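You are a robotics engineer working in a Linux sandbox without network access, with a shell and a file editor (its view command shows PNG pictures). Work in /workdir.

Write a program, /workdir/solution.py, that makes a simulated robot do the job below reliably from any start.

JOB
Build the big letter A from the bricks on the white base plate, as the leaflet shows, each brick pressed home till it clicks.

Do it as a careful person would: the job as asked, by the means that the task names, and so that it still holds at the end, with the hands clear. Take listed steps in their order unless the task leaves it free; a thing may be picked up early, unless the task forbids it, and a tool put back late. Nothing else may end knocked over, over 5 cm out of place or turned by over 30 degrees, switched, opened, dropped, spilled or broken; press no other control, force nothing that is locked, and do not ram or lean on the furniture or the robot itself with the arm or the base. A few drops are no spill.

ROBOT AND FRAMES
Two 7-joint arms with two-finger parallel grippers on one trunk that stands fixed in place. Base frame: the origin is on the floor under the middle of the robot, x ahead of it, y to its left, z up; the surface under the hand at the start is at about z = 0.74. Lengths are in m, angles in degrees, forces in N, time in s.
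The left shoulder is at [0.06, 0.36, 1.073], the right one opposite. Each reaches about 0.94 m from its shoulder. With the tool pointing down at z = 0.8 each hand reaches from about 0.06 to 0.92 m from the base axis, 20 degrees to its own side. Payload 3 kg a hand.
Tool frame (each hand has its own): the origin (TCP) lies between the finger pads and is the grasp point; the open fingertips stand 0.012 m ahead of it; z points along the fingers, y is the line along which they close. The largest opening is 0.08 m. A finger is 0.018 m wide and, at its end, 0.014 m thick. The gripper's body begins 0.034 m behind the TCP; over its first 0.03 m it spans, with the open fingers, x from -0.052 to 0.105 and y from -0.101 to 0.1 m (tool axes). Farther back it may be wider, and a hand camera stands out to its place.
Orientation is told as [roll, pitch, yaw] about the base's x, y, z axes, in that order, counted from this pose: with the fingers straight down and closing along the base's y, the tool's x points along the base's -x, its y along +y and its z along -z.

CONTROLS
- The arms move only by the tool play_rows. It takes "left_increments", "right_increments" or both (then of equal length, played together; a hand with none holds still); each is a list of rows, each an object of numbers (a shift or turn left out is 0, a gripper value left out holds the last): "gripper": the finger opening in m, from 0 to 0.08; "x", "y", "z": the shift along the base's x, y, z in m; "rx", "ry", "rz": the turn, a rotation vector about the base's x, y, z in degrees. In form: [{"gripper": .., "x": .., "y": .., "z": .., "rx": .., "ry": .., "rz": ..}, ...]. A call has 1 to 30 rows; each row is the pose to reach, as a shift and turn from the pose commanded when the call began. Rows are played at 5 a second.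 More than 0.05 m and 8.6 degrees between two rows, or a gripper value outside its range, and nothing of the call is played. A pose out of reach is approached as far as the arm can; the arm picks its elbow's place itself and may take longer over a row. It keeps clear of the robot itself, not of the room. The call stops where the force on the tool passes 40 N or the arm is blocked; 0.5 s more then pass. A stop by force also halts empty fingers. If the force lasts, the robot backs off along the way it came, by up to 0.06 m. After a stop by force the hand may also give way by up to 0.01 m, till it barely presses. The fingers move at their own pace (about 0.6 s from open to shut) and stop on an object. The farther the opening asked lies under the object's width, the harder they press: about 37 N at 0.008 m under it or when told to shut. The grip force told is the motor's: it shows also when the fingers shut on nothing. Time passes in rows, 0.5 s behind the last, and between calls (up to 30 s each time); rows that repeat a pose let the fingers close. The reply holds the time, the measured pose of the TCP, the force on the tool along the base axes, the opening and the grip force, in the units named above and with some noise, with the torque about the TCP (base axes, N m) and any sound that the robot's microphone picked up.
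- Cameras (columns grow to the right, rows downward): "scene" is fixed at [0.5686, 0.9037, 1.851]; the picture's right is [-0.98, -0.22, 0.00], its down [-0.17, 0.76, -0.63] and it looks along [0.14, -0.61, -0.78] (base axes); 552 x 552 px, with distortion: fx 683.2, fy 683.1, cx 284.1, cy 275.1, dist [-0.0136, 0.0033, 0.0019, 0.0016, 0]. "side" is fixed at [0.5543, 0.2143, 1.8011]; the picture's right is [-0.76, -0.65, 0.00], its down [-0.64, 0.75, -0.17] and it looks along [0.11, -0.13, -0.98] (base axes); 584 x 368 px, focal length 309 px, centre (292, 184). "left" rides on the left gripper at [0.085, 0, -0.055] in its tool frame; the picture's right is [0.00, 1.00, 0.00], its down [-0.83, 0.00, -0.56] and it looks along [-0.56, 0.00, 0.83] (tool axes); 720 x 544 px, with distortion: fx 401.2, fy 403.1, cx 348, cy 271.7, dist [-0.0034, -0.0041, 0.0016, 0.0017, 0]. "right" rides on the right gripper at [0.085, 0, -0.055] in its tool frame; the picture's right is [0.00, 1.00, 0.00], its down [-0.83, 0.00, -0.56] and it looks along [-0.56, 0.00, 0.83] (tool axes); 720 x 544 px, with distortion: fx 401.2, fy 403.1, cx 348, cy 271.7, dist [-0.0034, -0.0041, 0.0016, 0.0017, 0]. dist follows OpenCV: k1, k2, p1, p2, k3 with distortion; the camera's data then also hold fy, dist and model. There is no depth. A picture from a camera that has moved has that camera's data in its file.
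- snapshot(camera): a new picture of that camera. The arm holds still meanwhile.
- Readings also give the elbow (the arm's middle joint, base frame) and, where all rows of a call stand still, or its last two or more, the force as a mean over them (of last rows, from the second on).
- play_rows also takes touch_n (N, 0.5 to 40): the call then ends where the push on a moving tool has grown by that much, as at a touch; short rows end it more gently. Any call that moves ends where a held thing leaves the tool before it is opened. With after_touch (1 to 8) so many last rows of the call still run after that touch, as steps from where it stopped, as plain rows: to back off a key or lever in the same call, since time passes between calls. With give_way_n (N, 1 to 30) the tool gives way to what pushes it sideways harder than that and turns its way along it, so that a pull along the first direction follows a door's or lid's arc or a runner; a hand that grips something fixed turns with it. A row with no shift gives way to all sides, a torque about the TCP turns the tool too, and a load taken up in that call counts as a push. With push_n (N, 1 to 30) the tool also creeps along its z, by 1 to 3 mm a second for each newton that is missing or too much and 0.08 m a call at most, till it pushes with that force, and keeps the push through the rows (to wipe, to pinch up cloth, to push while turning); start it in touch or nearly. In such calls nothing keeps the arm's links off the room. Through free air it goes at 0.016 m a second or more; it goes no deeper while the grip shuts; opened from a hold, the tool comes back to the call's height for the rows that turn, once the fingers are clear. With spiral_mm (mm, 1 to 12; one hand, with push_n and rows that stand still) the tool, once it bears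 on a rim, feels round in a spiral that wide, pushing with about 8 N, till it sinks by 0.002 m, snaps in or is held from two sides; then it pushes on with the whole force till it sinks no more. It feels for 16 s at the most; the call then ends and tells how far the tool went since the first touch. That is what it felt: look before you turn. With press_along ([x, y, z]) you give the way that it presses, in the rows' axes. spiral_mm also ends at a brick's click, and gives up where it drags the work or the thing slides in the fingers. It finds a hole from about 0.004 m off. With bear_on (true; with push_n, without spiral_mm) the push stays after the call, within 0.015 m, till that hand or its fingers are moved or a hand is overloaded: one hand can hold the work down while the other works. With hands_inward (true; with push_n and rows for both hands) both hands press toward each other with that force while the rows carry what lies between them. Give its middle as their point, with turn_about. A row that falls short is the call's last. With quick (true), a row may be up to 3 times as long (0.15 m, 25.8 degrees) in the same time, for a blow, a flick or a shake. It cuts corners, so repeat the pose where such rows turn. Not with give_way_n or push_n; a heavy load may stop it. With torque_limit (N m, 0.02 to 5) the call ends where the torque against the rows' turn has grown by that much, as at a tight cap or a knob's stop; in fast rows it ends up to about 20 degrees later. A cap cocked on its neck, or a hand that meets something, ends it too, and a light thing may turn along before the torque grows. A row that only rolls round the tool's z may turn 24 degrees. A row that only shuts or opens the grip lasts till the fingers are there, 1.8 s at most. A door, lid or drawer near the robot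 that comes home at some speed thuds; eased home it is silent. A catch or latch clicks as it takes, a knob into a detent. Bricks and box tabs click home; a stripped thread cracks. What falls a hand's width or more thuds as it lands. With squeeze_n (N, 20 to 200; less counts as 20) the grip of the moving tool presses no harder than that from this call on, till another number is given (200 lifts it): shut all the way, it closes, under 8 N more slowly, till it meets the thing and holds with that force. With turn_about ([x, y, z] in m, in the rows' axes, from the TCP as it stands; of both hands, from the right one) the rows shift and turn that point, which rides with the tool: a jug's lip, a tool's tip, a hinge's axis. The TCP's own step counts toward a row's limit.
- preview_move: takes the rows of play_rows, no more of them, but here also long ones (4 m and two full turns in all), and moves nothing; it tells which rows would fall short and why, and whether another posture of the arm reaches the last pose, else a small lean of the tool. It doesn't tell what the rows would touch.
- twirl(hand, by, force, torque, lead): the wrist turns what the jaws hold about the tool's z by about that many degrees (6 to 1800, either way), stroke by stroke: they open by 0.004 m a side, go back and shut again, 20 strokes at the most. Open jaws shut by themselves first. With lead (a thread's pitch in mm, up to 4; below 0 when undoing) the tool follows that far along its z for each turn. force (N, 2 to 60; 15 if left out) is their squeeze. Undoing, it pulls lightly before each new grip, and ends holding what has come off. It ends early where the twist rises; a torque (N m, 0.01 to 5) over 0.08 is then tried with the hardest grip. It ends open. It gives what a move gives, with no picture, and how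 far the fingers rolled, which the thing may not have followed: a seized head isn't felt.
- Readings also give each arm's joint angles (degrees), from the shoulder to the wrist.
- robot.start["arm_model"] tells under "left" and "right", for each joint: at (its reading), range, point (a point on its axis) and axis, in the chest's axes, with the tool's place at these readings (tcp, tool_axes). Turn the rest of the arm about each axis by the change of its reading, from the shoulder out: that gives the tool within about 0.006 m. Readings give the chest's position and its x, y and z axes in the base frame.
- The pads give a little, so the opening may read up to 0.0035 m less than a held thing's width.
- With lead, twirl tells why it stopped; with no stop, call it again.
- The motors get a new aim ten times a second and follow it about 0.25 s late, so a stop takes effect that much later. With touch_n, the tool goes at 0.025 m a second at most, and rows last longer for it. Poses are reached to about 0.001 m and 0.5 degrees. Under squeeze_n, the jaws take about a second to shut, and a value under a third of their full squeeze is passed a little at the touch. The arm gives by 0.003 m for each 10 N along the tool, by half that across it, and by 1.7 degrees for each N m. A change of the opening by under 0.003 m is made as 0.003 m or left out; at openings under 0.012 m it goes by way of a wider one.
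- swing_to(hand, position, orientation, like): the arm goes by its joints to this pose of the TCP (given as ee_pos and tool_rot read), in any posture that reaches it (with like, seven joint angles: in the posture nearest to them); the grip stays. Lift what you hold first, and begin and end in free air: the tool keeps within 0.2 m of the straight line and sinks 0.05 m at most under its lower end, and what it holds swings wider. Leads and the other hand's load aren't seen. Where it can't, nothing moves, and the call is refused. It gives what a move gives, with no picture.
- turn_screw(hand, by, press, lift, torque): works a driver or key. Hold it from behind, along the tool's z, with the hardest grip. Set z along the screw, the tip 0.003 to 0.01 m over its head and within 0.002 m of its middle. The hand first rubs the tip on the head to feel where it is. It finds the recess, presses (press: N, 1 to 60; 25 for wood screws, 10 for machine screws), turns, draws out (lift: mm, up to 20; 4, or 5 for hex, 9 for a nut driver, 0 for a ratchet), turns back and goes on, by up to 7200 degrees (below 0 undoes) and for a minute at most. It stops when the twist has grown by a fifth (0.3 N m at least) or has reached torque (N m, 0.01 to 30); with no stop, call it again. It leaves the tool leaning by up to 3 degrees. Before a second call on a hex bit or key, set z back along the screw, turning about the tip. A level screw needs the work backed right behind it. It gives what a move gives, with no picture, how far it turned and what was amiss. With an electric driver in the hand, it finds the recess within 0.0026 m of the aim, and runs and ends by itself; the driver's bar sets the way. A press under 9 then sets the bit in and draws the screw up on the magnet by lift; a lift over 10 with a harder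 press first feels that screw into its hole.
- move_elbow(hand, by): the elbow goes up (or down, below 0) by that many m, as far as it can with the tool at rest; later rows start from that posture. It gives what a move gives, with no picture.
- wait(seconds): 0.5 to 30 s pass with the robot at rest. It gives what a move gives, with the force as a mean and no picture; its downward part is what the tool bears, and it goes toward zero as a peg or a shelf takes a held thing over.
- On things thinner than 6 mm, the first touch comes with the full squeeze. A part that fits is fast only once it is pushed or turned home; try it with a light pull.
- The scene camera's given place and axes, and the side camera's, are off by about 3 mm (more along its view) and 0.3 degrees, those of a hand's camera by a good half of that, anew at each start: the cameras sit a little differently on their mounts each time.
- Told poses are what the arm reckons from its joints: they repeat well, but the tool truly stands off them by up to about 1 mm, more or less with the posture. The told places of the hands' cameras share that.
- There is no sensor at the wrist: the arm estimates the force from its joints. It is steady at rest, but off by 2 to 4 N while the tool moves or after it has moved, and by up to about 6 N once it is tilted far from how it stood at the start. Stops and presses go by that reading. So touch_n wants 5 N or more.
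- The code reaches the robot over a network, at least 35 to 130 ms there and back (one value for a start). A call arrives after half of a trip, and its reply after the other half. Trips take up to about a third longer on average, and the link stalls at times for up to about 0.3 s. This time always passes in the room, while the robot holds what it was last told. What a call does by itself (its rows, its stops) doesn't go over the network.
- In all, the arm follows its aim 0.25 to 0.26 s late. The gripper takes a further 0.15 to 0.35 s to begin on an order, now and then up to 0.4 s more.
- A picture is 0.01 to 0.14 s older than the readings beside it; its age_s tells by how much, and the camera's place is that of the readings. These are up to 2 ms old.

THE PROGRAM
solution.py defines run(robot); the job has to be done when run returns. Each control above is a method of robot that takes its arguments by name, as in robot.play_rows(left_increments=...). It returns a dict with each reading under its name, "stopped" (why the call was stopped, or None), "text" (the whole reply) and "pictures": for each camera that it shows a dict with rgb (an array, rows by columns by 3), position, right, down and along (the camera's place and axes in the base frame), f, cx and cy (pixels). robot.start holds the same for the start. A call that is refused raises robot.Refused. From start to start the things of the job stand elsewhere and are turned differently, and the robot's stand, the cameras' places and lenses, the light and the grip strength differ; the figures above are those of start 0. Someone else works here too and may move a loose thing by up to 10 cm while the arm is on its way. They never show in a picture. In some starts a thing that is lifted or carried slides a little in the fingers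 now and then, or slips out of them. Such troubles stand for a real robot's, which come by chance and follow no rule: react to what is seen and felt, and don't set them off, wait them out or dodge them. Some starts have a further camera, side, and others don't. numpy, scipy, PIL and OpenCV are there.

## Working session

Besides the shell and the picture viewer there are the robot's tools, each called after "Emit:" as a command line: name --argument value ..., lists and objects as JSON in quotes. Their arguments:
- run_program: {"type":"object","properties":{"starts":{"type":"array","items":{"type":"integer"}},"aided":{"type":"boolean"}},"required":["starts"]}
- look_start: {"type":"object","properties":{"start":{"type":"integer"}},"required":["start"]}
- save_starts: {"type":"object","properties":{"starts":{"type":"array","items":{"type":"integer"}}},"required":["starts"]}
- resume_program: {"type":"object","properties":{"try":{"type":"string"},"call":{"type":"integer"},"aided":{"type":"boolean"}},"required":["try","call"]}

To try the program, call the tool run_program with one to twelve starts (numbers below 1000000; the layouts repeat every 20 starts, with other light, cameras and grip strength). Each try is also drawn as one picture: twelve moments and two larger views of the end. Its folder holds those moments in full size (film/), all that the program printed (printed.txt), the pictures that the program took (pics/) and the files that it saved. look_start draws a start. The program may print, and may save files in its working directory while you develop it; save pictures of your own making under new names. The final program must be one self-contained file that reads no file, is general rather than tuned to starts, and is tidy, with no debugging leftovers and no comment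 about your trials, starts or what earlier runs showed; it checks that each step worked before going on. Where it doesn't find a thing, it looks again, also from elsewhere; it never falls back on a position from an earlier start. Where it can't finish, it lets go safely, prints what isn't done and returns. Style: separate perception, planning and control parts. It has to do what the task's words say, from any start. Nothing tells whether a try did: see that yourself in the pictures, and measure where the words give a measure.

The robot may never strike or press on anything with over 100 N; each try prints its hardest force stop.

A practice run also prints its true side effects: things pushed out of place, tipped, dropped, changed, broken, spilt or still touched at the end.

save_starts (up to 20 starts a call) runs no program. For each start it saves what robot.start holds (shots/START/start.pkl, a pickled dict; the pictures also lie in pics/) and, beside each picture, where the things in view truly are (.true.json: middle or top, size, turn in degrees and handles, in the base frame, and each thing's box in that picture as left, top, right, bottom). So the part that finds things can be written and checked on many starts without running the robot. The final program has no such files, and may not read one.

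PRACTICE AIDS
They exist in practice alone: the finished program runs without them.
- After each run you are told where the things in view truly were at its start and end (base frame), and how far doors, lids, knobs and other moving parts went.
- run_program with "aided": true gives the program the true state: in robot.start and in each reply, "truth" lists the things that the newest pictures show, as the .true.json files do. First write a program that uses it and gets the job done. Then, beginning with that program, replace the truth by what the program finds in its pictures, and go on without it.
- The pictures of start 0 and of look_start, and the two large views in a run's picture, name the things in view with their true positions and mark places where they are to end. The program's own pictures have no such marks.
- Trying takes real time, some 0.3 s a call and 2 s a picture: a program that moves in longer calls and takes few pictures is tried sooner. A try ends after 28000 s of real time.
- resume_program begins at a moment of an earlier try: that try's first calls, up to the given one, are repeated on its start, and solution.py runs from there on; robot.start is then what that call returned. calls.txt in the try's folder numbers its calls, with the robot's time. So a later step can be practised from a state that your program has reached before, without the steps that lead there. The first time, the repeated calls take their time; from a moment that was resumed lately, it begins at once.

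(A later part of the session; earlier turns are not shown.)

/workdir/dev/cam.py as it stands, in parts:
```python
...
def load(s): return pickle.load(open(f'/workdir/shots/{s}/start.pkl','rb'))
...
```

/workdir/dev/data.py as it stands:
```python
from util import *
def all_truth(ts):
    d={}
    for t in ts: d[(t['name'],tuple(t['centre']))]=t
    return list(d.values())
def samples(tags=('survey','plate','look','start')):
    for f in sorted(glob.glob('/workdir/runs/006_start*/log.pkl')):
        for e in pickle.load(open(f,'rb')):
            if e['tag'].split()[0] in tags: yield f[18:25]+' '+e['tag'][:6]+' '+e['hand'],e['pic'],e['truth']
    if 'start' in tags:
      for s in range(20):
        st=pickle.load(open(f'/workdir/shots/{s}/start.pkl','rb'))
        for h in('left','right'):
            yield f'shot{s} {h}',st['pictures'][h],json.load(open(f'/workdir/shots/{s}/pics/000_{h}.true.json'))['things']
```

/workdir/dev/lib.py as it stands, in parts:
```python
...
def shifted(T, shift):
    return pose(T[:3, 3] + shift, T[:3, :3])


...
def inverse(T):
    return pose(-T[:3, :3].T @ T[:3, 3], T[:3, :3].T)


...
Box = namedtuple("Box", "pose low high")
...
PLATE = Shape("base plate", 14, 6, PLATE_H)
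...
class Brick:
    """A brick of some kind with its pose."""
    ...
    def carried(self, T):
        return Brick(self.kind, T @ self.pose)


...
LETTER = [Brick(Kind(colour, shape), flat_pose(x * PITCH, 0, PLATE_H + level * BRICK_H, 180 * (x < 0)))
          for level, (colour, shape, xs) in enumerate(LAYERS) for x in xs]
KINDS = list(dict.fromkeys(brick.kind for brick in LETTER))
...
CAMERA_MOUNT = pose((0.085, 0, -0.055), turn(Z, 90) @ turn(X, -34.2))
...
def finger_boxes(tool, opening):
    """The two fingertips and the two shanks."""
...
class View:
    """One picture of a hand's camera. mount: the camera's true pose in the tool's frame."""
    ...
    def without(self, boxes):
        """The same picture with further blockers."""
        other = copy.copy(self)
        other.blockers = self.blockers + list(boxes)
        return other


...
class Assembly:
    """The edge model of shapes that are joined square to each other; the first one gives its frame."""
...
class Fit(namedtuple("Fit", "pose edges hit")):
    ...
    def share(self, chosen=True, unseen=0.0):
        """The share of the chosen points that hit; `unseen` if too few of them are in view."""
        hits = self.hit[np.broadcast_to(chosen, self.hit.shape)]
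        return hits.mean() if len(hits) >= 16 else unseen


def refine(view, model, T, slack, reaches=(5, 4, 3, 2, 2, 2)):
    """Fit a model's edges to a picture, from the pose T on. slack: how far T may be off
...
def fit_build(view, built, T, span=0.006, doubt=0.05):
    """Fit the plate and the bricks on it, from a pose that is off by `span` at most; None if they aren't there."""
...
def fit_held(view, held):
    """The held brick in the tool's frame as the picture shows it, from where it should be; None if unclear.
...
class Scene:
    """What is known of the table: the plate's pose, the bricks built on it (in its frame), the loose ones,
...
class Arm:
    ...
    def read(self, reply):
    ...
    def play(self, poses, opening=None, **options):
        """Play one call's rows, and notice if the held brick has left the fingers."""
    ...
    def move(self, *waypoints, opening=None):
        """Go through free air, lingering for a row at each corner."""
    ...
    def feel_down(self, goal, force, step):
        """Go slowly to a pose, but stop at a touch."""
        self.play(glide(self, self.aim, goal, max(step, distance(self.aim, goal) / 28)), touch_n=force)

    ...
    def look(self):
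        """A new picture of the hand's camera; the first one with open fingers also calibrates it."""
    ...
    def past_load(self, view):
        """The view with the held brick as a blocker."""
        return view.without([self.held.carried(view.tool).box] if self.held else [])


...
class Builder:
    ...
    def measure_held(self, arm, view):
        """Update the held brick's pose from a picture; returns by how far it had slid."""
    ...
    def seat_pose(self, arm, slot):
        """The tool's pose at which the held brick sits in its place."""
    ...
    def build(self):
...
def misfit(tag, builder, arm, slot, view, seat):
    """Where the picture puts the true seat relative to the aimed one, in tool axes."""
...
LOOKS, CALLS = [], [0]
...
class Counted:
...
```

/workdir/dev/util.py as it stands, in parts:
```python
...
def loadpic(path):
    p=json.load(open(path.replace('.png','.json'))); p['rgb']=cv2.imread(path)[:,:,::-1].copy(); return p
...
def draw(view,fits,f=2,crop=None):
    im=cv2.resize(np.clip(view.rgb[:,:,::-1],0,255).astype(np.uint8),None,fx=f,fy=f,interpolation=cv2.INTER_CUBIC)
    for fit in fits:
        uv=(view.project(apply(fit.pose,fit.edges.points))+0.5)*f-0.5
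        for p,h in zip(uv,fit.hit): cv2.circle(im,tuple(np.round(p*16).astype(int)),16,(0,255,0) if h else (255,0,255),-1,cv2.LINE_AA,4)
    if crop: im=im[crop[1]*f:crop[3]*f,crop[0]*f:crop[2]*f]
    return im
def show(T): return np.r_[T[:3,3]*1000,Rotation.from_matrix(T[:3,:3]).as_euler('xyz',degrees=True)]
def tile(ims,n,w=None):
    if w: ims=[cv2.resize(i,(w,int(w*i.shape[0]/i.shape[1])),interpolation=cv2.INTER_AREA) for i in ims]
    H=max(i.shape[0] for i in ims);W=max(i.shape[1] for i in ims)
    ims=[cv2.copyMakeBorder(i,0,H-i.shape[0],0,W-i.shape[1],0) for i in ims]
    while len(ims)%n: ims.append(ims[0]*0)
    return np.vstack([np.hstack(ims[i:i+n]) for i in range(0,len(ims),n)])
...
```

```bash
cd /workdir; sed -n 215,256p runs/021_start56/notes.txt | cut -c1-150; echo; for s in 40 41 45 46 47 49; do echo == $s; awk '/sloped 2x2 brick: /{f=1} f' runs/021_start$s/notes.txt | grep -v -E "preview|would fall|hover|eased" | cut -c1-140; done
```

```text
[421] pink sloped 2x2 brick: right BUILD cost 4.3 open 0.056 hold [-2.  0. 20.] from [0.693 0.098 0.764] tilt 20 to [ 0.722 -0.1    0.92 ] tilt 20
[427]     hover 0.98 709 plate moved [ 0.3 -0.2 -0.1] 0.1
    ready: seen seat - aimed (tool axes) [-0.09 -0.02  0.19] [ 0.1  -0.    0.17] hits 697 0.95
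    touch              [0.  0.1 3.1] [0.1 0.1 0.1] [ 0.6 -1.4 -1.2]  stop
    pressed            [0.4 0.2 2.9] [ 0.2 -0.1  0.1] [-2.6 -2.2 10.7]  
    pressed            [0.3 0.4 0.2] [ 0.2 -0.2  0.1] [ 0.1 -0.8 10.4] CLICK 
    eased              [0.3 0.4 0.2] [ 0.2 -0.2  0.1] [ 1.  -0.7 -2.1]  
    after: seen seat - tool (tool axes) [0.2  0.12 0.12] [ 0.27  0.08 -0.01] hits 663 0.95
[438]     newest: 0.92 0.76 0.98
[439]     unwound right [22.6, 44.7, -8.2, 65.7, 20.9, 84.0, 44.6]
[446] pink sloped 2x2 brick: right BUILD cost 2.9 open 0.056 hold [-2.  0. 18.] from [0.542 0.173 0.761] tilt 1 to [ 0.698 -0.083  0.917] tilt 0
[452]     SLID 1.7 [ 0.6 -0.  -1. ] [-0.3  1.5 -0.2]
[452]     hover 0.95 956 plate moved [ 0.1 -0.1 -0.4] 0.1
    ready: seen seat - aimed (tool axes) [-0.36  0.11  0.63] [0.18 2.74 0.15] hits 911 0.91
    touch              [ 0.2 -0.   5.5] [ 0.  -0.1 -0.2] [-0.9  0.  -0.2]  stop
    pressed            [0.5 0.2 5.3] [-0.1 -0.4 -0.2] [-2.6 -1.  11.3]  
    pressed            [0.8 0.2 1.2] [-0.1 -0.4 -0.1] [-0.6 -1.9  8.7]  
    pressed            [0.8 0.2 1.2] [-0.1 -0.5 -0.1] [-3.9 -3.1 14.6]  
    pressed            [0.9 0.3 1.2] [-0.1 -0.5 -0.2] [-5.5 -3.8 19.4]  
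    pressed            [0.9 0.3 1.1] [-0.2 -0.6 -0.2] [-6.  -2.5 22.6]  
    pressed            [1.  0.4 1. ] [-0.1 -0.8 -0.2] [-8.3 -3.4 27.7]  
    eased              [1.  0.4 1. ] [-0.1 -0.8 -0.1] [ 0.  -0.9 -0.5]  
    after: seen seat - tool (tool axes) [-0.12 -0.04  0.49] [-0.21  0.62 -0.56] hits 889 0.92
[466]     caught? None None
    pressed            [0.6 0.1 0.8] [-0.  -0.4 -0.1] [-2.6 -1.2 16.2]  
    pressed            [0.7 0.2 0.8] [ 0.  -0.5 -0.1] [-4.9 -2.3 21.1]  
    pressed            [0.7 0.3 0.8] [ 0.1 -0.6 -0.1] [-6.1 -0.9 25.7]  
    pressed            [0.7 0.4 0.7] [ 0.1 -0.6 -0.1] [-8.  -1.8 30.9]  
    pressed            [1.  0.8 0.7] [ 0.1 -0.8 -0.1] [-9.1 -2.1 35.8]  
    pressed            [0.  0.3 0.9] [ 0.  -0.4  0.4] [-4.3 -2.7 16.7]  
    pressed            [0.  0.3 0.9] [ 0.  -0.5  0.3] [-3.9 -3.3 21.6]  
    pressed            [0.2 0.4 0.7] [-0.  -0.6  0.3] [-5.3 -3.6 26.5]  
    pressed            [0.2 0.5 0.7] [ 0.1 -0.8  0.3] [-7.  -3.1 31.5]  
    pressed            [0.6 1.1 0.9] [ 0.  -0.9  0.3] [-8.4 -3.1 36.1]  
[488] SETBACK the pink sloped 2x2 brick didn't click home
[492]     not as aimed at stage 1: fresh False 0.000 0
[495]     not as aimed at stage 1: fresh False 0.000 0
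[498]     not as aimed at stage 1: fresh False 0.000 0
[501]     not as aimed at stage 1: fresh False 0.000 0
[504]     not as aimed at stage 1: fresh False 0.000 0
[507]     not as aimed at stage 1: fresh False 0.000 0
[510]     not as aimed at stage 1: fresh False 0.000 0

== 40
[471] pink sloped 2x2 brick: left BUILD cost 0.5 open 0.056 hold [-2.  0. 18.] from [0.593 0.283 0.762] tilt 0 to [0.743 0.073 0.918] tilt 0
[475]     unwound left [-144.8, -35.2, 156.5, 125.6, 33.5, 25.3, -96.3]
    ready: seen seat - aimed (tool axes) [ 0.45 -0.1  -0.17] [ 0.24 -0.19  0.22] hits 653 0.91
    touch              [0.1 0.  3.6] [-0.1 -0.1 -0.1] [-1.2 -3.2  1.6]  stop
    pressed            [ 0.5 -0.2  0.8] [-0.1 -0.3 -0.1] [-3.7 -1.8 10. ]  
    pressed            [ 0.6 -0.3  0.3] [-0.1 -0.4 -0.1] [-3.2 -3.  13.1] CLICK 
    after: seen seat - tool (tool axes) [ 0.28 -0.15  0.06] [ 0.27 -0.27  0.08] hits 598 0.90
[489]     newest: 0.93 0.95 0.99
[490]     unwound left [-141.9, -43.5, 157.5, 72.3, 16.8, 68.0, -130.0]
[508]     unwound left [-152.8, -47.8, 152.2, 87.3, 26.0, 51.7, -101.7]
[512]     unwound left [-156.5, -51.3, 159.5, 86.4, 22.4, 46.5, -98.1]
[513] pink sloped 2x2 brick: left BUILD cost 0.6 open 0.048 hold [-2.  0. 18.] from [0.761 0.277 0.762] tilt 0 to [0.767 0.089 0.918] tilt 0
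[517]     unwound left [-153.2, -56.3, 155.1, 84.6, 30.1, 45.8, -102.1]
    ready: seen seat - aimed (tool axes) [-0.5   0.04  0.13] [-0.2  -0.58 -0.16] hits 656 0.77
    touch              [-0.5 -0.1  3.4] [-0.2 -0.2 -0. ] [-0.4 -1.   1. ]  stop
    pressed            [-0.2 -0.   1.4] [-0.2 -0.4 -0. ] [-2.5 -0.2  8.7]  
    pressed            [-0.  -0.1  0.8] [-0.2 -0.4 -0. ] [-0.9  0.  11.1] CLICK 
    after: seen seat - tool (tool axes) [ 4.54 -0.07 -2.5 ] [-0.7   8.47 -0.86] hits 663 0.78
[531]     newest: 0.86 0.98 0.98
[535]     unwound left [-143.9, -46.1, 155.6, 63.7, 17.1, 73.2, 49.4]
== 41
[402] pink sloped 2x2 brick: left BUILD cost 0.5 open 0.056 hold [-2.  0. 18.] from [0.551 0.279 0.762] tilt 0 to [0.664 0.063 0.917] tilt 0
    ready: seen seat - aimed (tool axes) [ 0.11 -0.45 -0.23] [ 0.4  -0.03  0.36] hits 628 0.88
    touch              [-0.1  0.4  3.3] [-0.  -0.1  0. ] [-2.3 -1.3  1.2]  stop
    pressed            [-0.   0.1  0.4] [-0.1 -0.2  0. ] [-4.7 -0.1 10.8] CLICK 
    after: seen seat - tool (tool axes) [ 0.24 -0.11  0.09] [ 0.31 -0.12  0.22] hits 555 0.88
[418]     newest: 0.94 0.98 0.98
[419]     unwound left [18.7, 27.9, 8.7, 95.2, -4.2, 58.2, -122.2]
[438] pink sloped 2x2 brick: left BUILD cost 0.5 open 0.056 hold [-2.  0. 18.] from [0.714 0.324 0.762] tilt 0 to [0.687 0.077 0.917] tilt 0
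    ready: seen seat - aimed (tool axes) [-0.27 -0.13 -0.32] [ 0.25 -0.08  0.32] hits 625 0.72
    touch              [0.2 0.  3.6] [0.1 0.2 0.2] [-0.8 -1.3 -1.5]  stop
    pressed            [ 0.7 -0.2  1.5] [0.1 0.  0.2] [-3.3  2.3  9.2]  
    pressed            [ 0.8 -0.2  0.7] [0.1 0.  0.2] [-5.7  2.9 13. ] CLICK 
    after: seen seat - tool (tool axes) [ 4.77 -0.11 -1.44] [ 0.13 11.18 -0.12] hits 649 0.78
[455]     newest: 0.81 0.94 0.97
[457]     unwound right [-163.5, 47.0, 135.1, 150.4, -33.6, 70.4, -34.8]
== 45
[382] pink sloped 2x2 brick: left BUILD cost 1.2 open 0.056 hold [-2.  0. 18.] from [0.442 0.161 0.762] tilt 0 to [ 0.514 -0.065  0.917] til
    ready: seen seat - aimed (tool axes) [-0.55 -0.82  0.34] [-0.11  0.1   0.42] hits 672 0.93
    touch              [ 0.3 -0.7  3.6] [ 0.  -0.1  0.1] [1.5 1.7 0.2]  stop
    pressed            [ 0.3 -1.   0.5] [-0.2 -0.2  0.1] [2.2 0.  7. ] CLICK 
    after: seen seat - tool (tool axes) [0.31 0.05 0.23] [-0.04 -0.03  0.16] hits 618 0.85
[398]     newest: 0.91 0.8 0.97
[429] pink sloped 2x2 brick: left BUILD cost 7.2 open 0.056 hold [-2.  0. 20.] from [0.609 0.192 0.765] tilt 28 to [ 0.488 -0.08   0.92 ] ti
    ready: seen seat - aimed (tool axes) [-0.78  0.06 -0.7 ] [-0.05 -0.18  0.43] hits 599 0.91
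    touch              [0.4 0.1 2.5] [ 0.   0.2 -0.1] [-2.1  2.   2.5]  stop
    pressed            [ 0.8 -0.5 -0.6] [ 0.   0.2 -0.1] [-3.7  3.1 11.8] CLICK 
    after: seen seat - tool (tool axes) [ 0.39 -0.03 -0.27] [0.05 0.26 0.11] hits 619 0.96
[445]     newest: 0.92 0.99 1.00
== 46
[402] pink sloped 2x2 brick: left BUILD cost 0.5 open 0.056 hold [-2.  0. 18.] from [0.572 0.23  0.762] tilt 0 to [0.672 0.04  0.917] tilt 1
    ready: seen seat - aimed (tool axes) [ 0.04 -0.25  0.07] [-0.01 -0.05  0.05] hits 506 0.87
    touch              [ 0.4 -0.1  3.1] [-0.1 -0.   0.1] [ 0.8  0.5 -0.3]  stop
    pressed            [ 0.6 -0.1  0.2] [-0.2 -0.1  0. ] [-2.9  1.5  8.9] CLICK 
    after: seen seat - tool (tool axes) [0.22 0.09 0.3 ] [-0.14  0.31 -0.2 ] hits 624 0.94
[418]     newest: 0.9 0.84 0.98
[424]     unwound left [25.6, 43.4, -14.2, 90.5, 13.0, 47.7, 90.7]
[429] pink sloped 2x2 brick: left BUILD cost 1.9 open 0.056 hold [-2.  0. 18.] from [0.741 0.217 0.762] tilt 0 to [0.646 0.047 0.917] tilt 0
    ready: seen seat - aimed (tool axes) [-0.56 -0.01  0.43] [0.54 2.06 0.66] hits 823 0.93
    touch              [0.2 0.  3.7] [-0.1 -0.1 -0.1] [ 1.8 -1.3 -1.7]  stop
    pressed            [0.6 0.  2.3] [-0.1 -0.3 -0.1] [-0.5 -1.5  8.4]  
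    pressed            [ 0.6 -0.1  0.8] [-0.2 -0.4 -0.1] [-0.4 -0.4 11.2]  
    pressed            [ 0.5 -0.1  0.7] [-0.1 -0.7 -0.1] [-3.7  0.7 16.8] CLICK 
    after: seen seat - tool (tool axes) [-0.07 -0.06  0.35] [0.58 0.91 0.47] hits 857 0.89
[447]     newest: 0.89 0.89 0.99
== 47
[435] pink sloped 2x2 brick: left BUILD cost 0.5 open 0.056 hold [-2.  0. 18.] from [0.532 0.137 0.762] tilt 0 to [ 0.597 -0.039  0.917] til
    ready: seen seat - aimed (tool axes) [-0.09  0.18  0.27] [-0.16  0.12 -0.19] hits 619 0.92
    touch              [ 0.3 -0.1  3.4] [ 0.  -0.1  0.1] [ 1.1 -1.   1.2]  stop
    pressed            [ 0.5 -0.4  0.5] [-0.1 -0.1  0.1] [-1.3  0.8  9.2] CLICK 
    after: seen seat - tool (tool axes) [0.21 0.12 0.51] [-0.06  0.04 -0.04] hits 606 0.90
[451]     newest: 0.91 0.8 0.98
[463] pink sloped 2x2 brick: left BUILD cost 1.0 open 0.056 hold [-2.  0. 18.] from [0.7   0.155 0.762] tilt 0 to [ 0.572 -0.032  0.919] til
    ready: seen seat - aimed (tool axes) [-0.14  0.19 -0.06] [-0.36  0.88  0.29] hits 659 0.78
    touch              [-0.2  0.2  3.2] [-0.  -0.2  0.1] [-0.3 -1.1  2.1]  stop
    pressed            [ 0.4 -0.1  0.7] [-0.1 -0.3  0.1] [-2.5  0.8 10.6]  
    pressed            [ 0.6 -0.3  0.4] [-0.1 -0.3  0.1] [-3.3  1.4 14.4]  
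    pressed            [ 0.8 -0.4  0.2] [-0.1 -0.4  0.1] [-1.8  1.1 19.4]  
    pressed            [ 0.9 -0.6 -0.2] [-0.1 -0.5  0.1] [-3.3  2.3 24.2] CLICK 
    after: held False build True
[482]     newest: 0.8 0.9 0.98
== 49
[391] pink sloped 2x2 brick: left BUILD cost 0.5 open 0.056 hold [-2.  0. 18.] from [0.504 0.275 0.762] tilt 0 to [0.67  0.026 0.917] tilt 0
    ready: seen seat - aimed (tool axes) [ 0.34  0.05 -0.54] [0.01 0.05 0.03] hits 558 0.90
    touch              [0.1 0.4 3.3] [0.2 0.2 0.2] [-0.8 -1.1  1.1]  stop
    pressed            [0.2 0.1 0.6] [0.1 0.1 0.2] [-2.6  1.   8.9]  
    pressed            [ 0.6 -0.3  0.6] [ 0.  -0.1  0.2] [-4.   1.9 12.9] CLICK 
    after: seen seat - tool (tool axes) [ 0.38 -0.03  0.  ] [ 0.23 -0.16 -0.23] hits 563 0.83
[408]     newest: 0.91 0.91 0.98
[431] pink sloped 2x2 brick: left BUILD cost 0.8 open 0.056 hold [-2.  0. 18.] from [0.667 0.23  0.762] tilt 0 to [0.694 0.04  0.918] tilt 0
    ready: seen seat - aimed (tool axes) [-0.25  0.34  0.18] [-0.03 -0.48  0.03] hits 580 0.74
    touch              [ 0.4 -0.   4. ] [-0.  -0.  -0.2] [-0.4 -1.2  0.2]  stop
    pressed            [ 0.5 -0.2  3. ] [-0.1 -0.2 -0.2] [-2.8  0.5 10.5]  
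    pressed            [ 0.7 -0.2  0.5] [-0.1 -0.2 -0.1] [-1.5  1.5 12.6]  
    pressed            [ 0.8 -0.3  0.5] [-0.1 -0.2 -0.1] [-2.6  2.1 16.9]  
    pressed            [ 0.8 -0.3  0.5] [-0.1 -0.1 -0.1] [-1.6  1.  21.4] CLICK 
    after: seen seat - tool (tool axes) [ 3.2   0.92 -0.04] [ 8.000e-02 -3.301e+01  1.000e-02] hits 655 0.75
[450]     newest: 0.8 0.95 0.97
[452]     unwound right [-163.4, 47.2, 134.9, 150.4, -33.7, 70.3, -41.1]
```

```bash
cd /workdir; echo == 52; head -48 runs/021_start52/notes.txt | grep -v missing | cut -c1-215; echo == 48; awk '/orange 2x3 brick: /{f++} f' runs/021_start48/notes.txt | sed -n 8,24p | cut -c1-215
```

```text
== 52
[14] blue 2x3 brick: right BUILD cost 0.2 open 0.056 hold [ 0.  0. 18.] from [ 0.504 -0.268  0.761] tilt 0 to [ 0.577 -0.016  0.763] tilt 0
[20]     hover 1.0 790 plate moved [-0.1 -0.4 -0.2] 0.1
    ready: seen seat - aimed (tool axes) [ 0.19 -0.07  0.13] [-0.07  0.58 -0.15] hits 726 0.97
    touch              [ 0.4 -0.2  4.7] [-0.2  0.   0.1] [-0.9  1.8 -0.9]  stop
    pressed            [0.9 0.4 4.5] [-0.2  0.   0.1] [-6.7 -1.2 19.5]  
    pressed            [1.4 0.8 4.4] [-0.  -0.2  0.1] [-6.8 -3.  25.3]  
[27]     STOP stopped in row 3 (right hand): the force on the tool passed its limit at 45 N (the readings are from after the
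    pressed            [1.9 0.8 1.1] [-0.  -0.2  0.2] [-1.3  2.   1.2]  stop
    eased              [1.8 0.9 1.1] [ 0.1 -0.2  0.2] [-0.9  2.1  0.1]  
    after: seen seat - tool (tool axes) [-1.4  -0.51  4.09] [-0.57 -0.12  0.06] hits 731 0.95
[31]     caught? 0.96 [1.5 0.6 0.6]
[31] SETBACK the blue 2x3 brick can't be built in as it is held
    laid               [-0.   0.8 -0.3] [-0.2  0.2  0.1] [0.1 0.9 0. ]  stop
[45] blue 2x3 brick: right BUILD cost 0.2 open 0.056 hold [ 0.  0. 18.] from [ 0.448 -0.017  0.756] tilt 0 to [ 0.577 -0.017  0.763] tilt 0
[50]     hover 1.0 797 plate moved [ 1.4  0.7 -0. ] 0.2
[50] SETBACK the blue 2x3 brick can't be built in as it is held
    laid               [ 0.2 -0.1 -0.4] [-0.2 -0.   0. ] [-0.9  0.9 -1.6]  stop
[64] blue 2x3 brick: right BUILD cost 0.2 open 0.056 hold [ 0.  0. 18.] from [ 0.448 -0.017  0.756] tilt 0 to [ 0.579 -0.016  0.763] tilt 0
[69]     hover 1.0 784 plate moved [0.7 0.1 0.7] 0.0
    ready: seen seat - aimed (tool axes) [-0.58 -0.44  0.28] [ 0.36  0.05 -0.02] hits 716 0.96
    touch              [0.2 0.  4. ] [-0.2 -0.  -0.1] [-0.6  0.7  0. ]  stop
    pressed            [0.7 0.5 3.9] [-0.1 -0.2 -0.1] [-4.9 -3.3 20.6]  
    pressed            [1.2 1.  3.7] [ 0.1 -0.4 -0.1] [-6.7 -4.2 26.4]  
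    pressed            [1.4 1.3 0.7] [ 0.1 -0.4 -0.1] [-5.4 -1.5 25.7]  
    pressed            [1.6 1.5 0.7] [ 0.1 -0.4 -0.1] [-9.3 -4.2 34.8]  
    pressed            [1.9 1.7 0.7] [ 0.1 -0.4 -0.1] [-7.3 -3.6 34.4]  
    pressed            [2.2 2.  0.7] [ 0.1 -0.4 -0.1] [-8.4 -3.2 36.1]  
    eased              [2.3 1.6 0.8] [ 0.3  0.  -0.1] [-1.7  1.1  1.2]  
    after: seen seat - tool (tool axes) [-0.69 -0.6   4.21] [-0.47 -0.4  -0.15] hits 728 0.95
[83]     caught? 0.97 [ 2.   1.2 -0.1]
[83] SETBACK the blue 2x3 brick can't be built in as it is held
    laid               [ 0.   0.2 -0.1] [0.2 0.1 0.1] [-1.6 -0.9  0.5]  stop
[97] blue 2x3 brick: right BUILD cost 0.2 open 0.056 hold [ 0.  0. 18.] from [ 0.448 -0.018  0.756] tilt 0 to [ 0.579 -0.016  0.763] tilt 0
[102]     hover 1.0 801 plate moved [ 2.1  1.4 -0.2] 0.1
[102] SETBACK the blue 2x3 brick can't be built in as it is held
    laid               [ 0.2  0.9 -3.4] [ 0.  -0.  -0.2] [-2.6  1.2  2.8]  
[116] blue 2x3 brick: right BUILD cost 0.2 open 0.056 hold [ 0.  0. 18.] from [ 0.447 -0.017  0.756] tilt 0 to [ 0.581 -0.015  0.763] tilt 0
[121]     hover 0.99 752 plate moved [-0.7  0.3 -0.5] 0.1
    ready: seen seat - aimed (tool axes) [-0.23  0.61 -0.66] [0.16 0.05 0.06] hits 729 0.96
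    touch              [-0.   0.5  4.3] [ 0.   0.2 -0. ] [-0.3  2.8  0.9]  stop
    pressed            [1.5 1.1 4. ] [ 0.2 -0.   0.1] [-4.5 -0.2 20.4]  
    pressed            [1.7 1.2 3.9] [ 0.3 -0.2  0.1] [-5.  -1.7 26.3]  
[128]     STOP stopped in row 3 (right hand): the force on the tool passed its limit at 40 N (the readings are from after the
    pressed            [1.6 1.9 1.4] [ 0.3 -0.1  0.1] [0.4 2.7 0.4]  stop
    eased              [1.7 1.7 1.2] [ 0.3 -0.1  0.1] [0.2 2.4 0.5]  
    after: seen seat - tool (tool axes) [-1.37 -0.57  4.04] [-0.04 -0.14 -0.03] hits 729 0.95
== 48
    after: seen seat - tool (tool axes) [ 0.21 -0.05 -0.03] [0.18 0.34 0.04] hits 760 0.91
[128]     newest: 0.98 0.97 0.98
[130]     unwound right [119.1, 35.6, -153.9, 152.7, 16.8, 61.2, 48.8]
[131]     right hand would fall short: row 29, 30 (row 29: joint 7 at its end (1 is at the shoulder); short by 0.017 m and 160.0 degrees; another posture of the arm reaches the last pose)
[131]     preview refused right right BUILD cost 2.0 open 0.056 hold [ 0.  0. 18.] from [ 0.506 -0.371  0.762] tilt 1 to [0.631 0.082 0.782] tilt 0
[135]     unwound right [135.7, -13.1, -137.9, 147.2, -23.1, 25.0, 101.6]
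[136]     right hand would fall short: row 28, 29, 30 (row 28: joint 1 at its end (1 is at the shoulder); short by 0.017 m and 6.0 degrees; another posture of the arm reaches the last pose)
[136]     preview refused right right BUILD cost 0.5 open 0.056 hold [ 0.  0. 18.] from [ 0.507 -0.371  0.761] tilt 0 to [0.631 0.082 0.782] tilt 0
[137]     right hand would fall short: row 9, 10, 11, 12, 13, 14, 15, 16, 17 (row 9: joint 1, 7 at its end (1 is at the shoulder); short by 0.022 m and 1.0 degrees; another posture of the arm reaches the last p
[137]     preview refused right right BUILD cost 0.5 open 0.056 hold [ 0.  0. 18.] from [ 0.507 -0.371  0.761] tilt 0 to [0.631 0.082 0.782] tilt 0
[138]     right hand would fall short: row 28, 29, 30 (row 28: joint 1, 2 at its end (1 is at the shoulder); short by 0.019 m and 6.0 degrees; another posture of the arm reaches the last pose)
[138]     preview refused right right BUILD cost 0.7 open 0.056 hold [ 0.  0. 18.] from [ 0.591 -0.362  0.761] tilt 0 to [0.631 0.082 0.782] tilt 0
[139]     right hand would fall short: row 10, 11, 12, 13, 14, 15, 16, 17 (row 10: joint 1, 7 at its end (1 is at the shoulder); short by 0.035 m and 1.0 degrees; another posture of the arm reaches the last pos
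[139]     preview refused right right BUILD cost 0.7 open 0.056 hold [ 0.  0. 18.] from [ 0.591 -0.362  0.761] tilt 0 to [0.631 0.082 0.782] tilt 0
[140]     right hand would fall short: row 28, 29, 30 (row 28: joint 1 at its end (1 is at the shoulder); short by 0.026 m and 10.0 degrees; another posture of the arm reaches the last pose)
[140]     preview refused right right BUILD cost 1.0 open 0.056 hold [ 0.  0. 18.] from [ 0.674 -0.352  0.76 ] tilt 0 to [0.631 0.082 0.782] tilt 0
[141]     right hand would fall short: row 10, 11, 12, 13, 14, 15, 16, 17, 18 (row 10: joint 1, 7 at its end (1 is at the shoulder); short by 0.022 m and 1.0 degrees; another posture of the arm reaches the last
```

```bash
cd /workdir; cat dev/util.py; cat dev/t12.py | head -50; ls runs/021_start52/pics | head -20
```

```text
import sys,json,pickle,glob,os
sys.path.insert(0,'/workdir/dev')
from lib import *
np.set_printoptions(precision=2,suppress=True,linewidth=200)
def loadpic(path):
    p=json.load(open(path.replace('.png','.json'))); p['rgb']=cv2.imread(path)[:,:,::-1].copy(); return p
def shape_of(name):
    return PLATE if 'plate' in name else SLOPE if 'sloped' in name else SHORT if 'three' in name else MIDDLE if 'six' in name else LONG
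def truth_pose(t):
    return flat_pose(t['centre'][0],t['centre'][1],t['foot_top_z'][0],t['yaw'])
def draw(view,fits,f=2,crop=None):
    im=cv2.resize(np.clip(view.rgb[:,:,::-1],0,255).astype(np.uint8),None,fx=f,fy=f,interpolation=cv2.INTER_CUBIC)
    for fit in fits:
        uv=(view.project(apply(fit.pose,fit.edges.points))+0.5)*f-0.5
        for p,h in zip(uv,fit.hit): cv2.circle(im,tuple(np.round(p*16).astype(int)),16,(0,255,0) if h else (255,0,255),-1,cv2.LINE_AA,4)
    if crop: im=im[crop[1]*f:crop[3]*f,crop[0]*f:crop[2]*f]
    return im
def show(T): return np.r_[T[:3,3]*1000,Rotation.from_matrix(T[:3,:3]).as_euler('xyz',degrees=True)]
def tile(ims,n,w=None):
    if w: ims=[cv2.resize(i,(w,int(w*i.shape[0]/i.shape[1])),interpolation=cv2.INTER_AREA) for i in ims]
    H=max(i.shape[0] for i in ims);W=max(i.shape[1] for i in ims)
    ims=[cv2.copyMakeBorder(i,0,H-i.shape[0],0,W-i.shape[1],0) for i in ims]
    while len(ims)%n: ims.append(ims[0]*0)
    return np.vstack([np.hstack(ims[i:i+n]) for i in range(0,len(ims),n)])
def kind_of(name): return Kind(name.split()[0],shape_of(name))
def mkview(pic,w=0.08,cal=None):
    if cal is None:
        v=View(pic); o=mount_of(v); cal=(o if o is not None else CAMERA_MOUNT,white_of(v))
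    v=View(pic,*cal); v.blockers=[Box(T,l-.002,h+.002) for T,l,h in finger_boxes(v.tool,w)]
    return v
def drawb(view,bricks,f=1):
    im=cv2.resize(np.clip(view.rgb[:,:,::-1],0,255).astype(np.uint8),None,fx=f,fy=f,interpolation=cv2.INTER_CUBIC)
    for b in bricks:
        e=Assembly(b.shape).edges(view,b.pose)
        for p in (view.project(apply(b.pose,e.points))+0.5)*f-0.5: cv2.circle(im,tuple(np.round(p*16).astype(int)),12,(0,255,0),-1,cv2.LINE_AA,4)
    return im
from data import *
ims=[]
for name,pic,truth in samples(('survey',)):
    v=mkview(pic); sg=1 if 'left' in name else -1
    B=np.array([t['centre'][:2] for t in truth if 'brick' in t['name'] and sg*t['centre'][1]>0.08]); c=(B.min(0)+B.max(0))/2
    P=raster(c-.2,c+.2,.001,0.754); im=sample(v.rgb,v.project(P))
    pale=(sample(v.saturation,v.project(P))<0.12)|(sample(v.coloured.astype(np.float32),v.project(P))>.1)
    m=cv2.morphologyEx(pale.astype(np.uint8),cv2.MORPH_CLOSE,np.ones((7,7),np.uint8)); m=cv2.morphologyEx(m,cv2.MORPH_OPEN,np.ones((15,15),np.uint8))
    n,l=cv2.connectedComponents(m); r=cv2.minAreaRect(np.argwhere(l==l[200,200])[:,::-1].astype(np.float32)); print(name,np.round(r[1]),round(r[2]))
    ims.append(im[:,:,::-1].astype(np.uint8))
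cv2.imwrite('a.png',tile(ims[2:10],4))
000_left.json
000_left.png
000_right.json
000_right.png
000_scene.json
000_scene.png
000_side.json
000_side.png
003_left.json
003_left.png
006_right.json
006_right.png
011_right.json
011_right.png
014_right.json
014_right.png
023_right.json
023_right.png
025_right.json
025_right.png
```

```bash
cd /workdir/dev; cat >> util.py <<'EOF'
def looks(run):
    """(entry, view, scene, held) for each picture that a run took."""
    L=pickle.load(open(f'/workdir/runs/{run}/looks.pkl','rb'))
    P=sorted(f for f in glob.glob(f'/workdir/runs/{run}/pics/*.png') if not os.path.basename(f).startswith('000_'))
    assert len(L)==len(P),(len(L),len(P))
    for i,(e,f) in enumerate(zip(L,P)):
        e['file']=f; e['i']=i
        later=[x for x in L[i:] if x['side']==e['side']]
        e['mount']=next((x['mount'] for x in later if x['mount'] is not None),CAMERA_MOUNT)
        e['white']=next((x['white'] for x in later if x['white'] is not None),np.ones(3))
    return L
def state(e):
    v=View(loadpic(e['file']),e['mount'],e['white'])
    v=v.without(Box(T,l-.0015,h+.0015) for T,l,h in finger_boxes(v.tool,e['opening']))
    sc=Scene(); sc.plate=e['plate']; sc.built=LETTER[:e['built']]; sc.trays=e['trays']; sc.loose=[Brick(KINDS[k],T) for k,T in e['loose']]; sc.tumbled={KINDS[k] for k in e['tumbled']}
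    held=e['held'] and Brick(KINDS[e['held'][0]],e['held'][1])
    return v,sc,held
def heldfit(v,held):
    h=fit_held(v,held) or held
    return h,refine(v,Assembly(h.shape),v.tool@h.pose,[.003]*3+[2]*3,(2,2))
EOF
cat > t14.py <<'EOF'
from util import *
L=looks(sys.argv[1]); ims=[]
for e in L:
    if e['call'] in map(int,sys.argv[2:]):
        v,sc,held=state(e); fits=[]
        if held:
            h,f=heldfit(v,held); fits.append(f); print(e['call'],e['by'],'held',show(h.pose),round(f.share(),2)); v=v.without([h.carried(v.tool).box])
        f=fit_build(v,sc.built,sc.plate)
        print(e['call'],'prior',show(sc.plate),'mount',show(inverse(CAMERA_MOUNT)@e['mount']))
        if f: fits.append(f); print('   plate',show(f.pose),round(f.share(),2))
        else: fits.append(refine(v,Assembly(PLATE,sc.built),sc.plate,[1e-5]*6,(2,)))
        ims.append(draw(v,fits,2))
cv2.imwrite('a.png',tile(ims,min(2,len(ims)),1440 if len(ims)==1 else 960))
EOF
python t14.py 021_start52 20 22 29 31
```

```text
20 hover held [   0.69   -0.1    17.09 -179.76    0.5    -0.04] 0.85
20 prior [569.06  55.31 739.58  -0.05  -0.15  96.67] mount [-1.39  0.11 -1.41  0.01  0.02  0.01]
   plate [568.94  54.95 739.35  -0.02  -0.28  96.64] 1.0
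22 set_on held [   0.38   -0.12   17.18 -179.67   -0.33    0.09] 0.86
22 prior [568.94  54.95 739.35  -0.02  -0.28  96.64] mount [-1.39  0.11 -1.41  0.01  0.02  0.01]
   plate [568.84  54.97 738.8   -0.01  -0.02  96.66] 0.97
29 set_on held [   0.5    -0.4    13.46 -178.99   -0.39    0.14] 0.79
29 prior [568.87  54.96 738.97  -0.01  -0.1   96.66] mount [-1.39  0.11 -1.41  0.01  0.02  0.01]
   plate [570.57  55.05 739.08  -0.04  -0.02  96.64] 0.95
31 is_caught held [   0.27   -0.35   13.52 -179.02   -0.63    0.23] 0.83
31 prior [568.87  54.96 738.97  -0.01  -0.1   96.66] mount [-1.39  0.11 -1.41  0.01  0.02  0.01]
   plate [570.36  55.54 739.61  -0.06  -0.07  96.66] 0.96
```

View /workdir/dev/a.png

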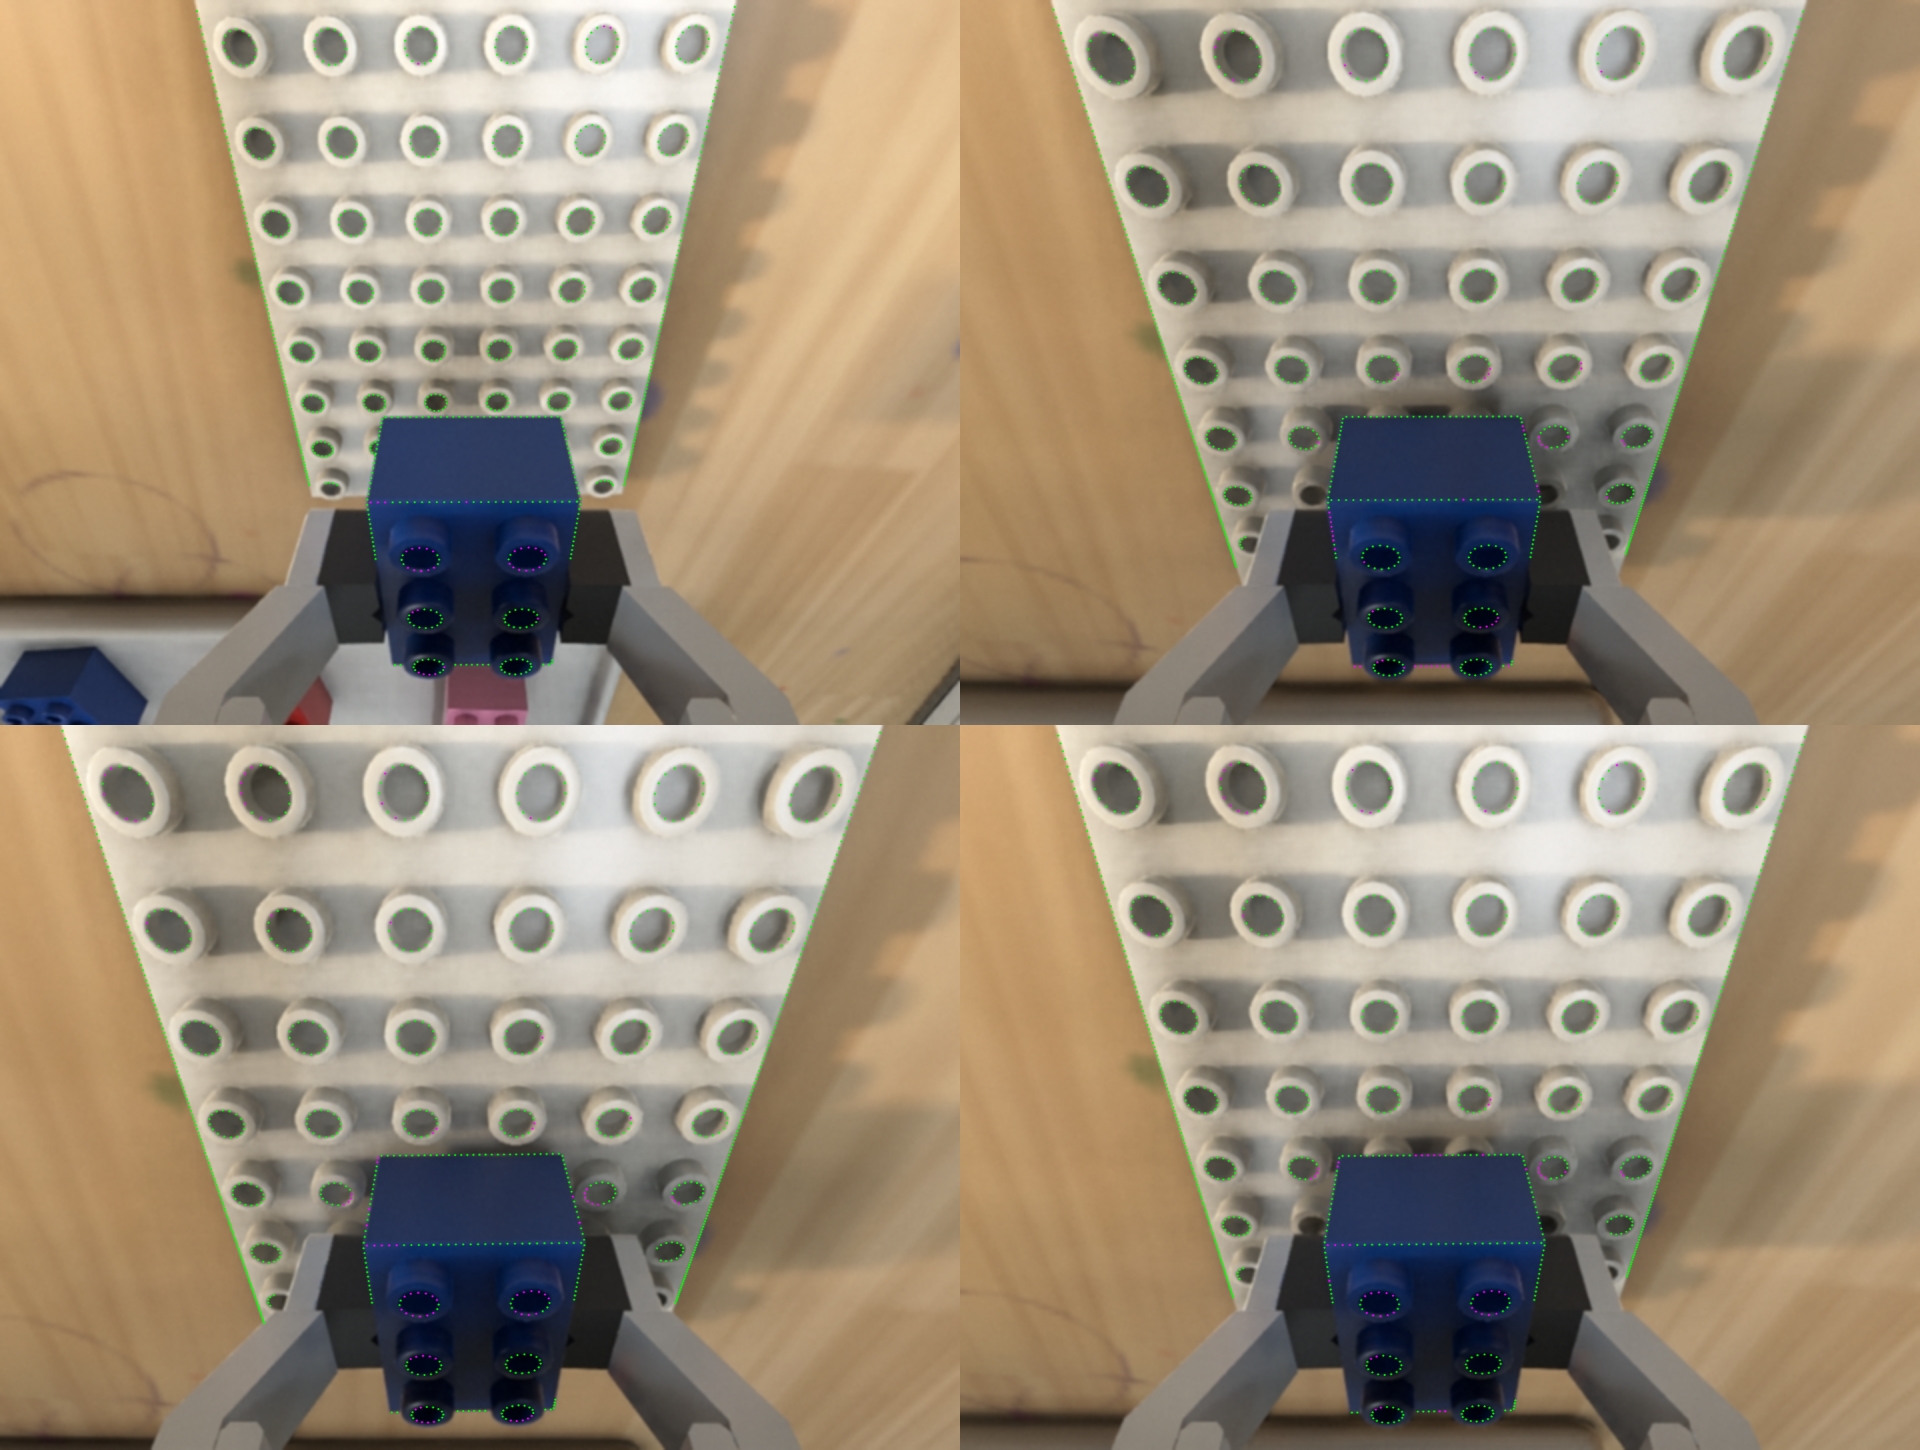

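```bash
cd /workdir/dev; cat > mkresume.py <<'EOF'
"""mkresume.py RUN CALL [script]: solution.py = lib + the program's state at the picture of that call + script (default: carry on)."""
from util import *
import base64
run,call=sys.argv[1],int(sys.argv[2])
L=looks(run); e=[x for x in L if x['call']<=call][-1]
cal={s:next(((x['mount'],x['white']) for x in L[::-1] if x['side']==s),(None,None)) for s in('left','right')}
blob=base64.b64encode(pickle.dumps((e,cal))).decode()
script=open(sys.argv[3]).read() if len(sys.argv)>3 else "def carry_on(robot, b, arm, slot):\n    b.build()\n"
open('/workdir/solution.py','w').write(open('/workdir/dev/lib.py').read()+f'''

def run(robot):
    global BUILDER
    import pickle, base64
    e, cal = pickle.loads(base64.b64decode("{blob}"))
    CALLS[0] = {call}
    if "arm_model" not in robot.start:
        robot.start["arm_model"] = {pickle.load(open('/workdir/shots/0/start.pkl','rb'))['arm_model']!r}
    BUILDER = b = Builder(Counted(robot))
    sc = b.scene
    sc.plate, sc.built, sc.trays = e["plate"], LETTER[:e["built"]], e["trays"]
    sc.loose, sc.tumbled = [Brick(KINDS[k], T) for k, T in e["loose"]], {{KINDS[k] for k in e["tumbled"]}}
    for arm in b.arms:
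        arm.mount, arm.white = cal[arm.side]
    arm = b.arms[e["side"] == "right"]
    arm.held = e["held"] and Brick(KINDS[e["held"][0]], e["held"][1])
    carry_on(b.arms[0].robot, b, arm, LETTER[min(e["built"], 15)])

'''+script)
print(e['call'],e['by'],e['built'])
EOF
cat > x1.py <<'EOF'
def carry_on(robot, b, arm, slot):
    view = arm.look()
    b.measure_held(arm, view)
    b.scene.plate = fit_build(arm.past_load(view), b.scene.built, b.scene.plate, 0.002, 1.0).pose
    seat = b.seat_pose(arm, slot)
    def say(tag):
        print(tag, np.round((arm.pose - seat)[:3, 3] @ seat[:3, :3] * 1000, 2), arm.force, arm.clicked, arm.stopped)
    arm.move(shifted(seat, 0.006 * Z)); say("above")
    arm.feel_down(shifted(seat, -0.003 * Z), 6, 0.001); say("touch")
    misfit("touch", b, arm, slot, arm.look(), seat)
    arm.play([arm.aim] * 5, push_n=24, spiral_mm=2); say("spiral"); print(arm.text[-600:])
    misfit("spiral", b, arm, slot, arm.look(), seat)
    print(open("notes.txt").read())
EOF
python mkresume.py 021_start52 22 x1.py
```

```text
22 set_on 0
```

Emit:
resume_program --try "021_start52" --call 22

```text
start 52: the program ran to its end; ended at 41 s after 6 calls; force stops 0; side effects: big a is still touched; picture: runs/022_start52/film.png
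truly, at the start (base frame, m): white base plate middle [0.57, 0.054, 0.745], turned -83.0 degrees; blue two-by-three brick middle [0.504, -0.269, 0.757], turned -28.0 degrees; blue two-by-three brick middle [0.434, -0.189, 0.757], turned -77.0 degrees; orange two-by-three brick middle [0.549, -0.359, 0.757], turned -45.0 degrees; orange two-by-three brick middle [0.465, 0.429, 0.757], turned -101.0 degrees; red two-by-three brick middle [0.442, -0.27, 0.757], turned -85.0 degrees; red two-by-three brick middle [0.517, -0.18, 0.757], turned -77.0 degrees; green two-by-three brick middle [0.528, 0.256, 0.757], turned -91.0 degrees; green two-by-three brick middle [0.455, 0.348, 0.757], turned -92.0 degrees; yellow two-by-ten brick middle [0.625, 0.359, 0.757], turned -97.0 degrees; blue two-by-three brick middle [0.511, 0.345, 0.757], turned -179.0 degrees; blue two-by-three brick middle [0.548, 0.419, 0.757], turned -95.0 degrees; orange two-by-three brick middle [0.618, -0.334, 0.757], turned -90.0 degrees; orange two-by-three brick middle [0.451, -0.352, 0.757], turned -83.0 degrees; pink two-by-six brick middle [0.604, -0.204, 0.757], turned -87.0 degrees; pink two-by-two sloped brick middle [0.445, 0.266, 0.757], turned -92.0 degrees
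truly, at the end (base frame, m): white base plate middle [0.567, 0.054, 0.745], turned -82.0 degrees; blue two-by-three brick middle [0.577, -0.017, 0.758], turned -82.0 degrees; blue two-by-three brick middle [0.434, -0.189, 0.757], turned -77.0 degrees; orange two-by-three brick middle [0.549, -0.359, 0.757], turned -45.0 degrees; orange two-by-three brick middle [0.465, 0.429, 0.757], turned -101.0 degrees; red two-by-three brick middle [0.442, -0.27, 0.757], turned -85.0 degrees; red two-by-three brick middle [0.517, -0.18, 0.757], turned -77.0 degrees; green two-by-three brick middle [0.528, 0.256, 0.757], turned -91.0 degrees; green two-by-three brick middle [0.455, 0.348, 0.757], turned -92.0 degrees; yellow two-by-ten brick middle [0.625, 0.359, 0.757], turned -97.0 degrees; blue two-by-three brick middle [0.511, 0.345, 0.757], turned -179.0 degrees; blue two-by-three brick middle [0.548, 0.419, 0.757], turned -95.0 degrees; orange two-by-three brick middle [0.618, -0.334, 0.757], turned -90.0 degrees; orange two-by-three brick middle [0.451, -0.352, 0.757], turned -83.0 degrees; pink two-by-six brick middle [0.604, -0.204, 0.757], turned -87.0 degrees; pink two-by-two sloped brick middle [0.445, 0.266, 0.757], turned -92.0 degrees
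above [-0.6  -0.03 -5.84] [-2.7  1.1 -1.2] False None
touch [-0.56  0.37 -3.54] [-1.8  0.5 -1.2] False stopped in row 7 (right hand): the force on the tool changed by as much as was asked; the commanded pose now lies on the row's line, as far along as the tool got
spiral [ 0.11 -0.36 -0.34] [-0.8 -0.8 -0.5] True stopped in row 5 (right hand): it sank and bears again, or is held from two sides; the commanded pose is now the measured one
right_mean force: [-1.01, 0.11, 6.88]
right_torque: [-0.07, -0.1, 0.06]
right_grip_width: 0.0312
right_grasp_force: 23.5
right_joint angles: [44.8, 41.1, -11.0, 109.2, 14.0, 30.8, 106.6]
right_elbow: [0.2619, -0.182, 1.2579]
right joints allow a turn about the tool's z of: [40.0, -360.0]
the right tool went since the first touch: [-0.0013, 0.0002, -0.0033]
chest position: [0.0001, -0.0, 1.0729]
chest axes: [[1.0, 0.0, 0.0], [0.0, 1.0, 0.0], [0.0, 0.0, 1.0]]
heard: click
stopped in row 5 (right hand): it sank and bears again, or is held from two sides; the commanded pose is now the measured one
    touch: seen seat - tool (tool axes) [ 0.74 -0.05  2.92] [ 0.14  0.29 -0.13] hits 726 0.95
    spiral: seen seat - tool (tool axes) [ 0.56 -0.18 -0.23] [-0.26  0.62 -0.14] hits 744 0.95
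```

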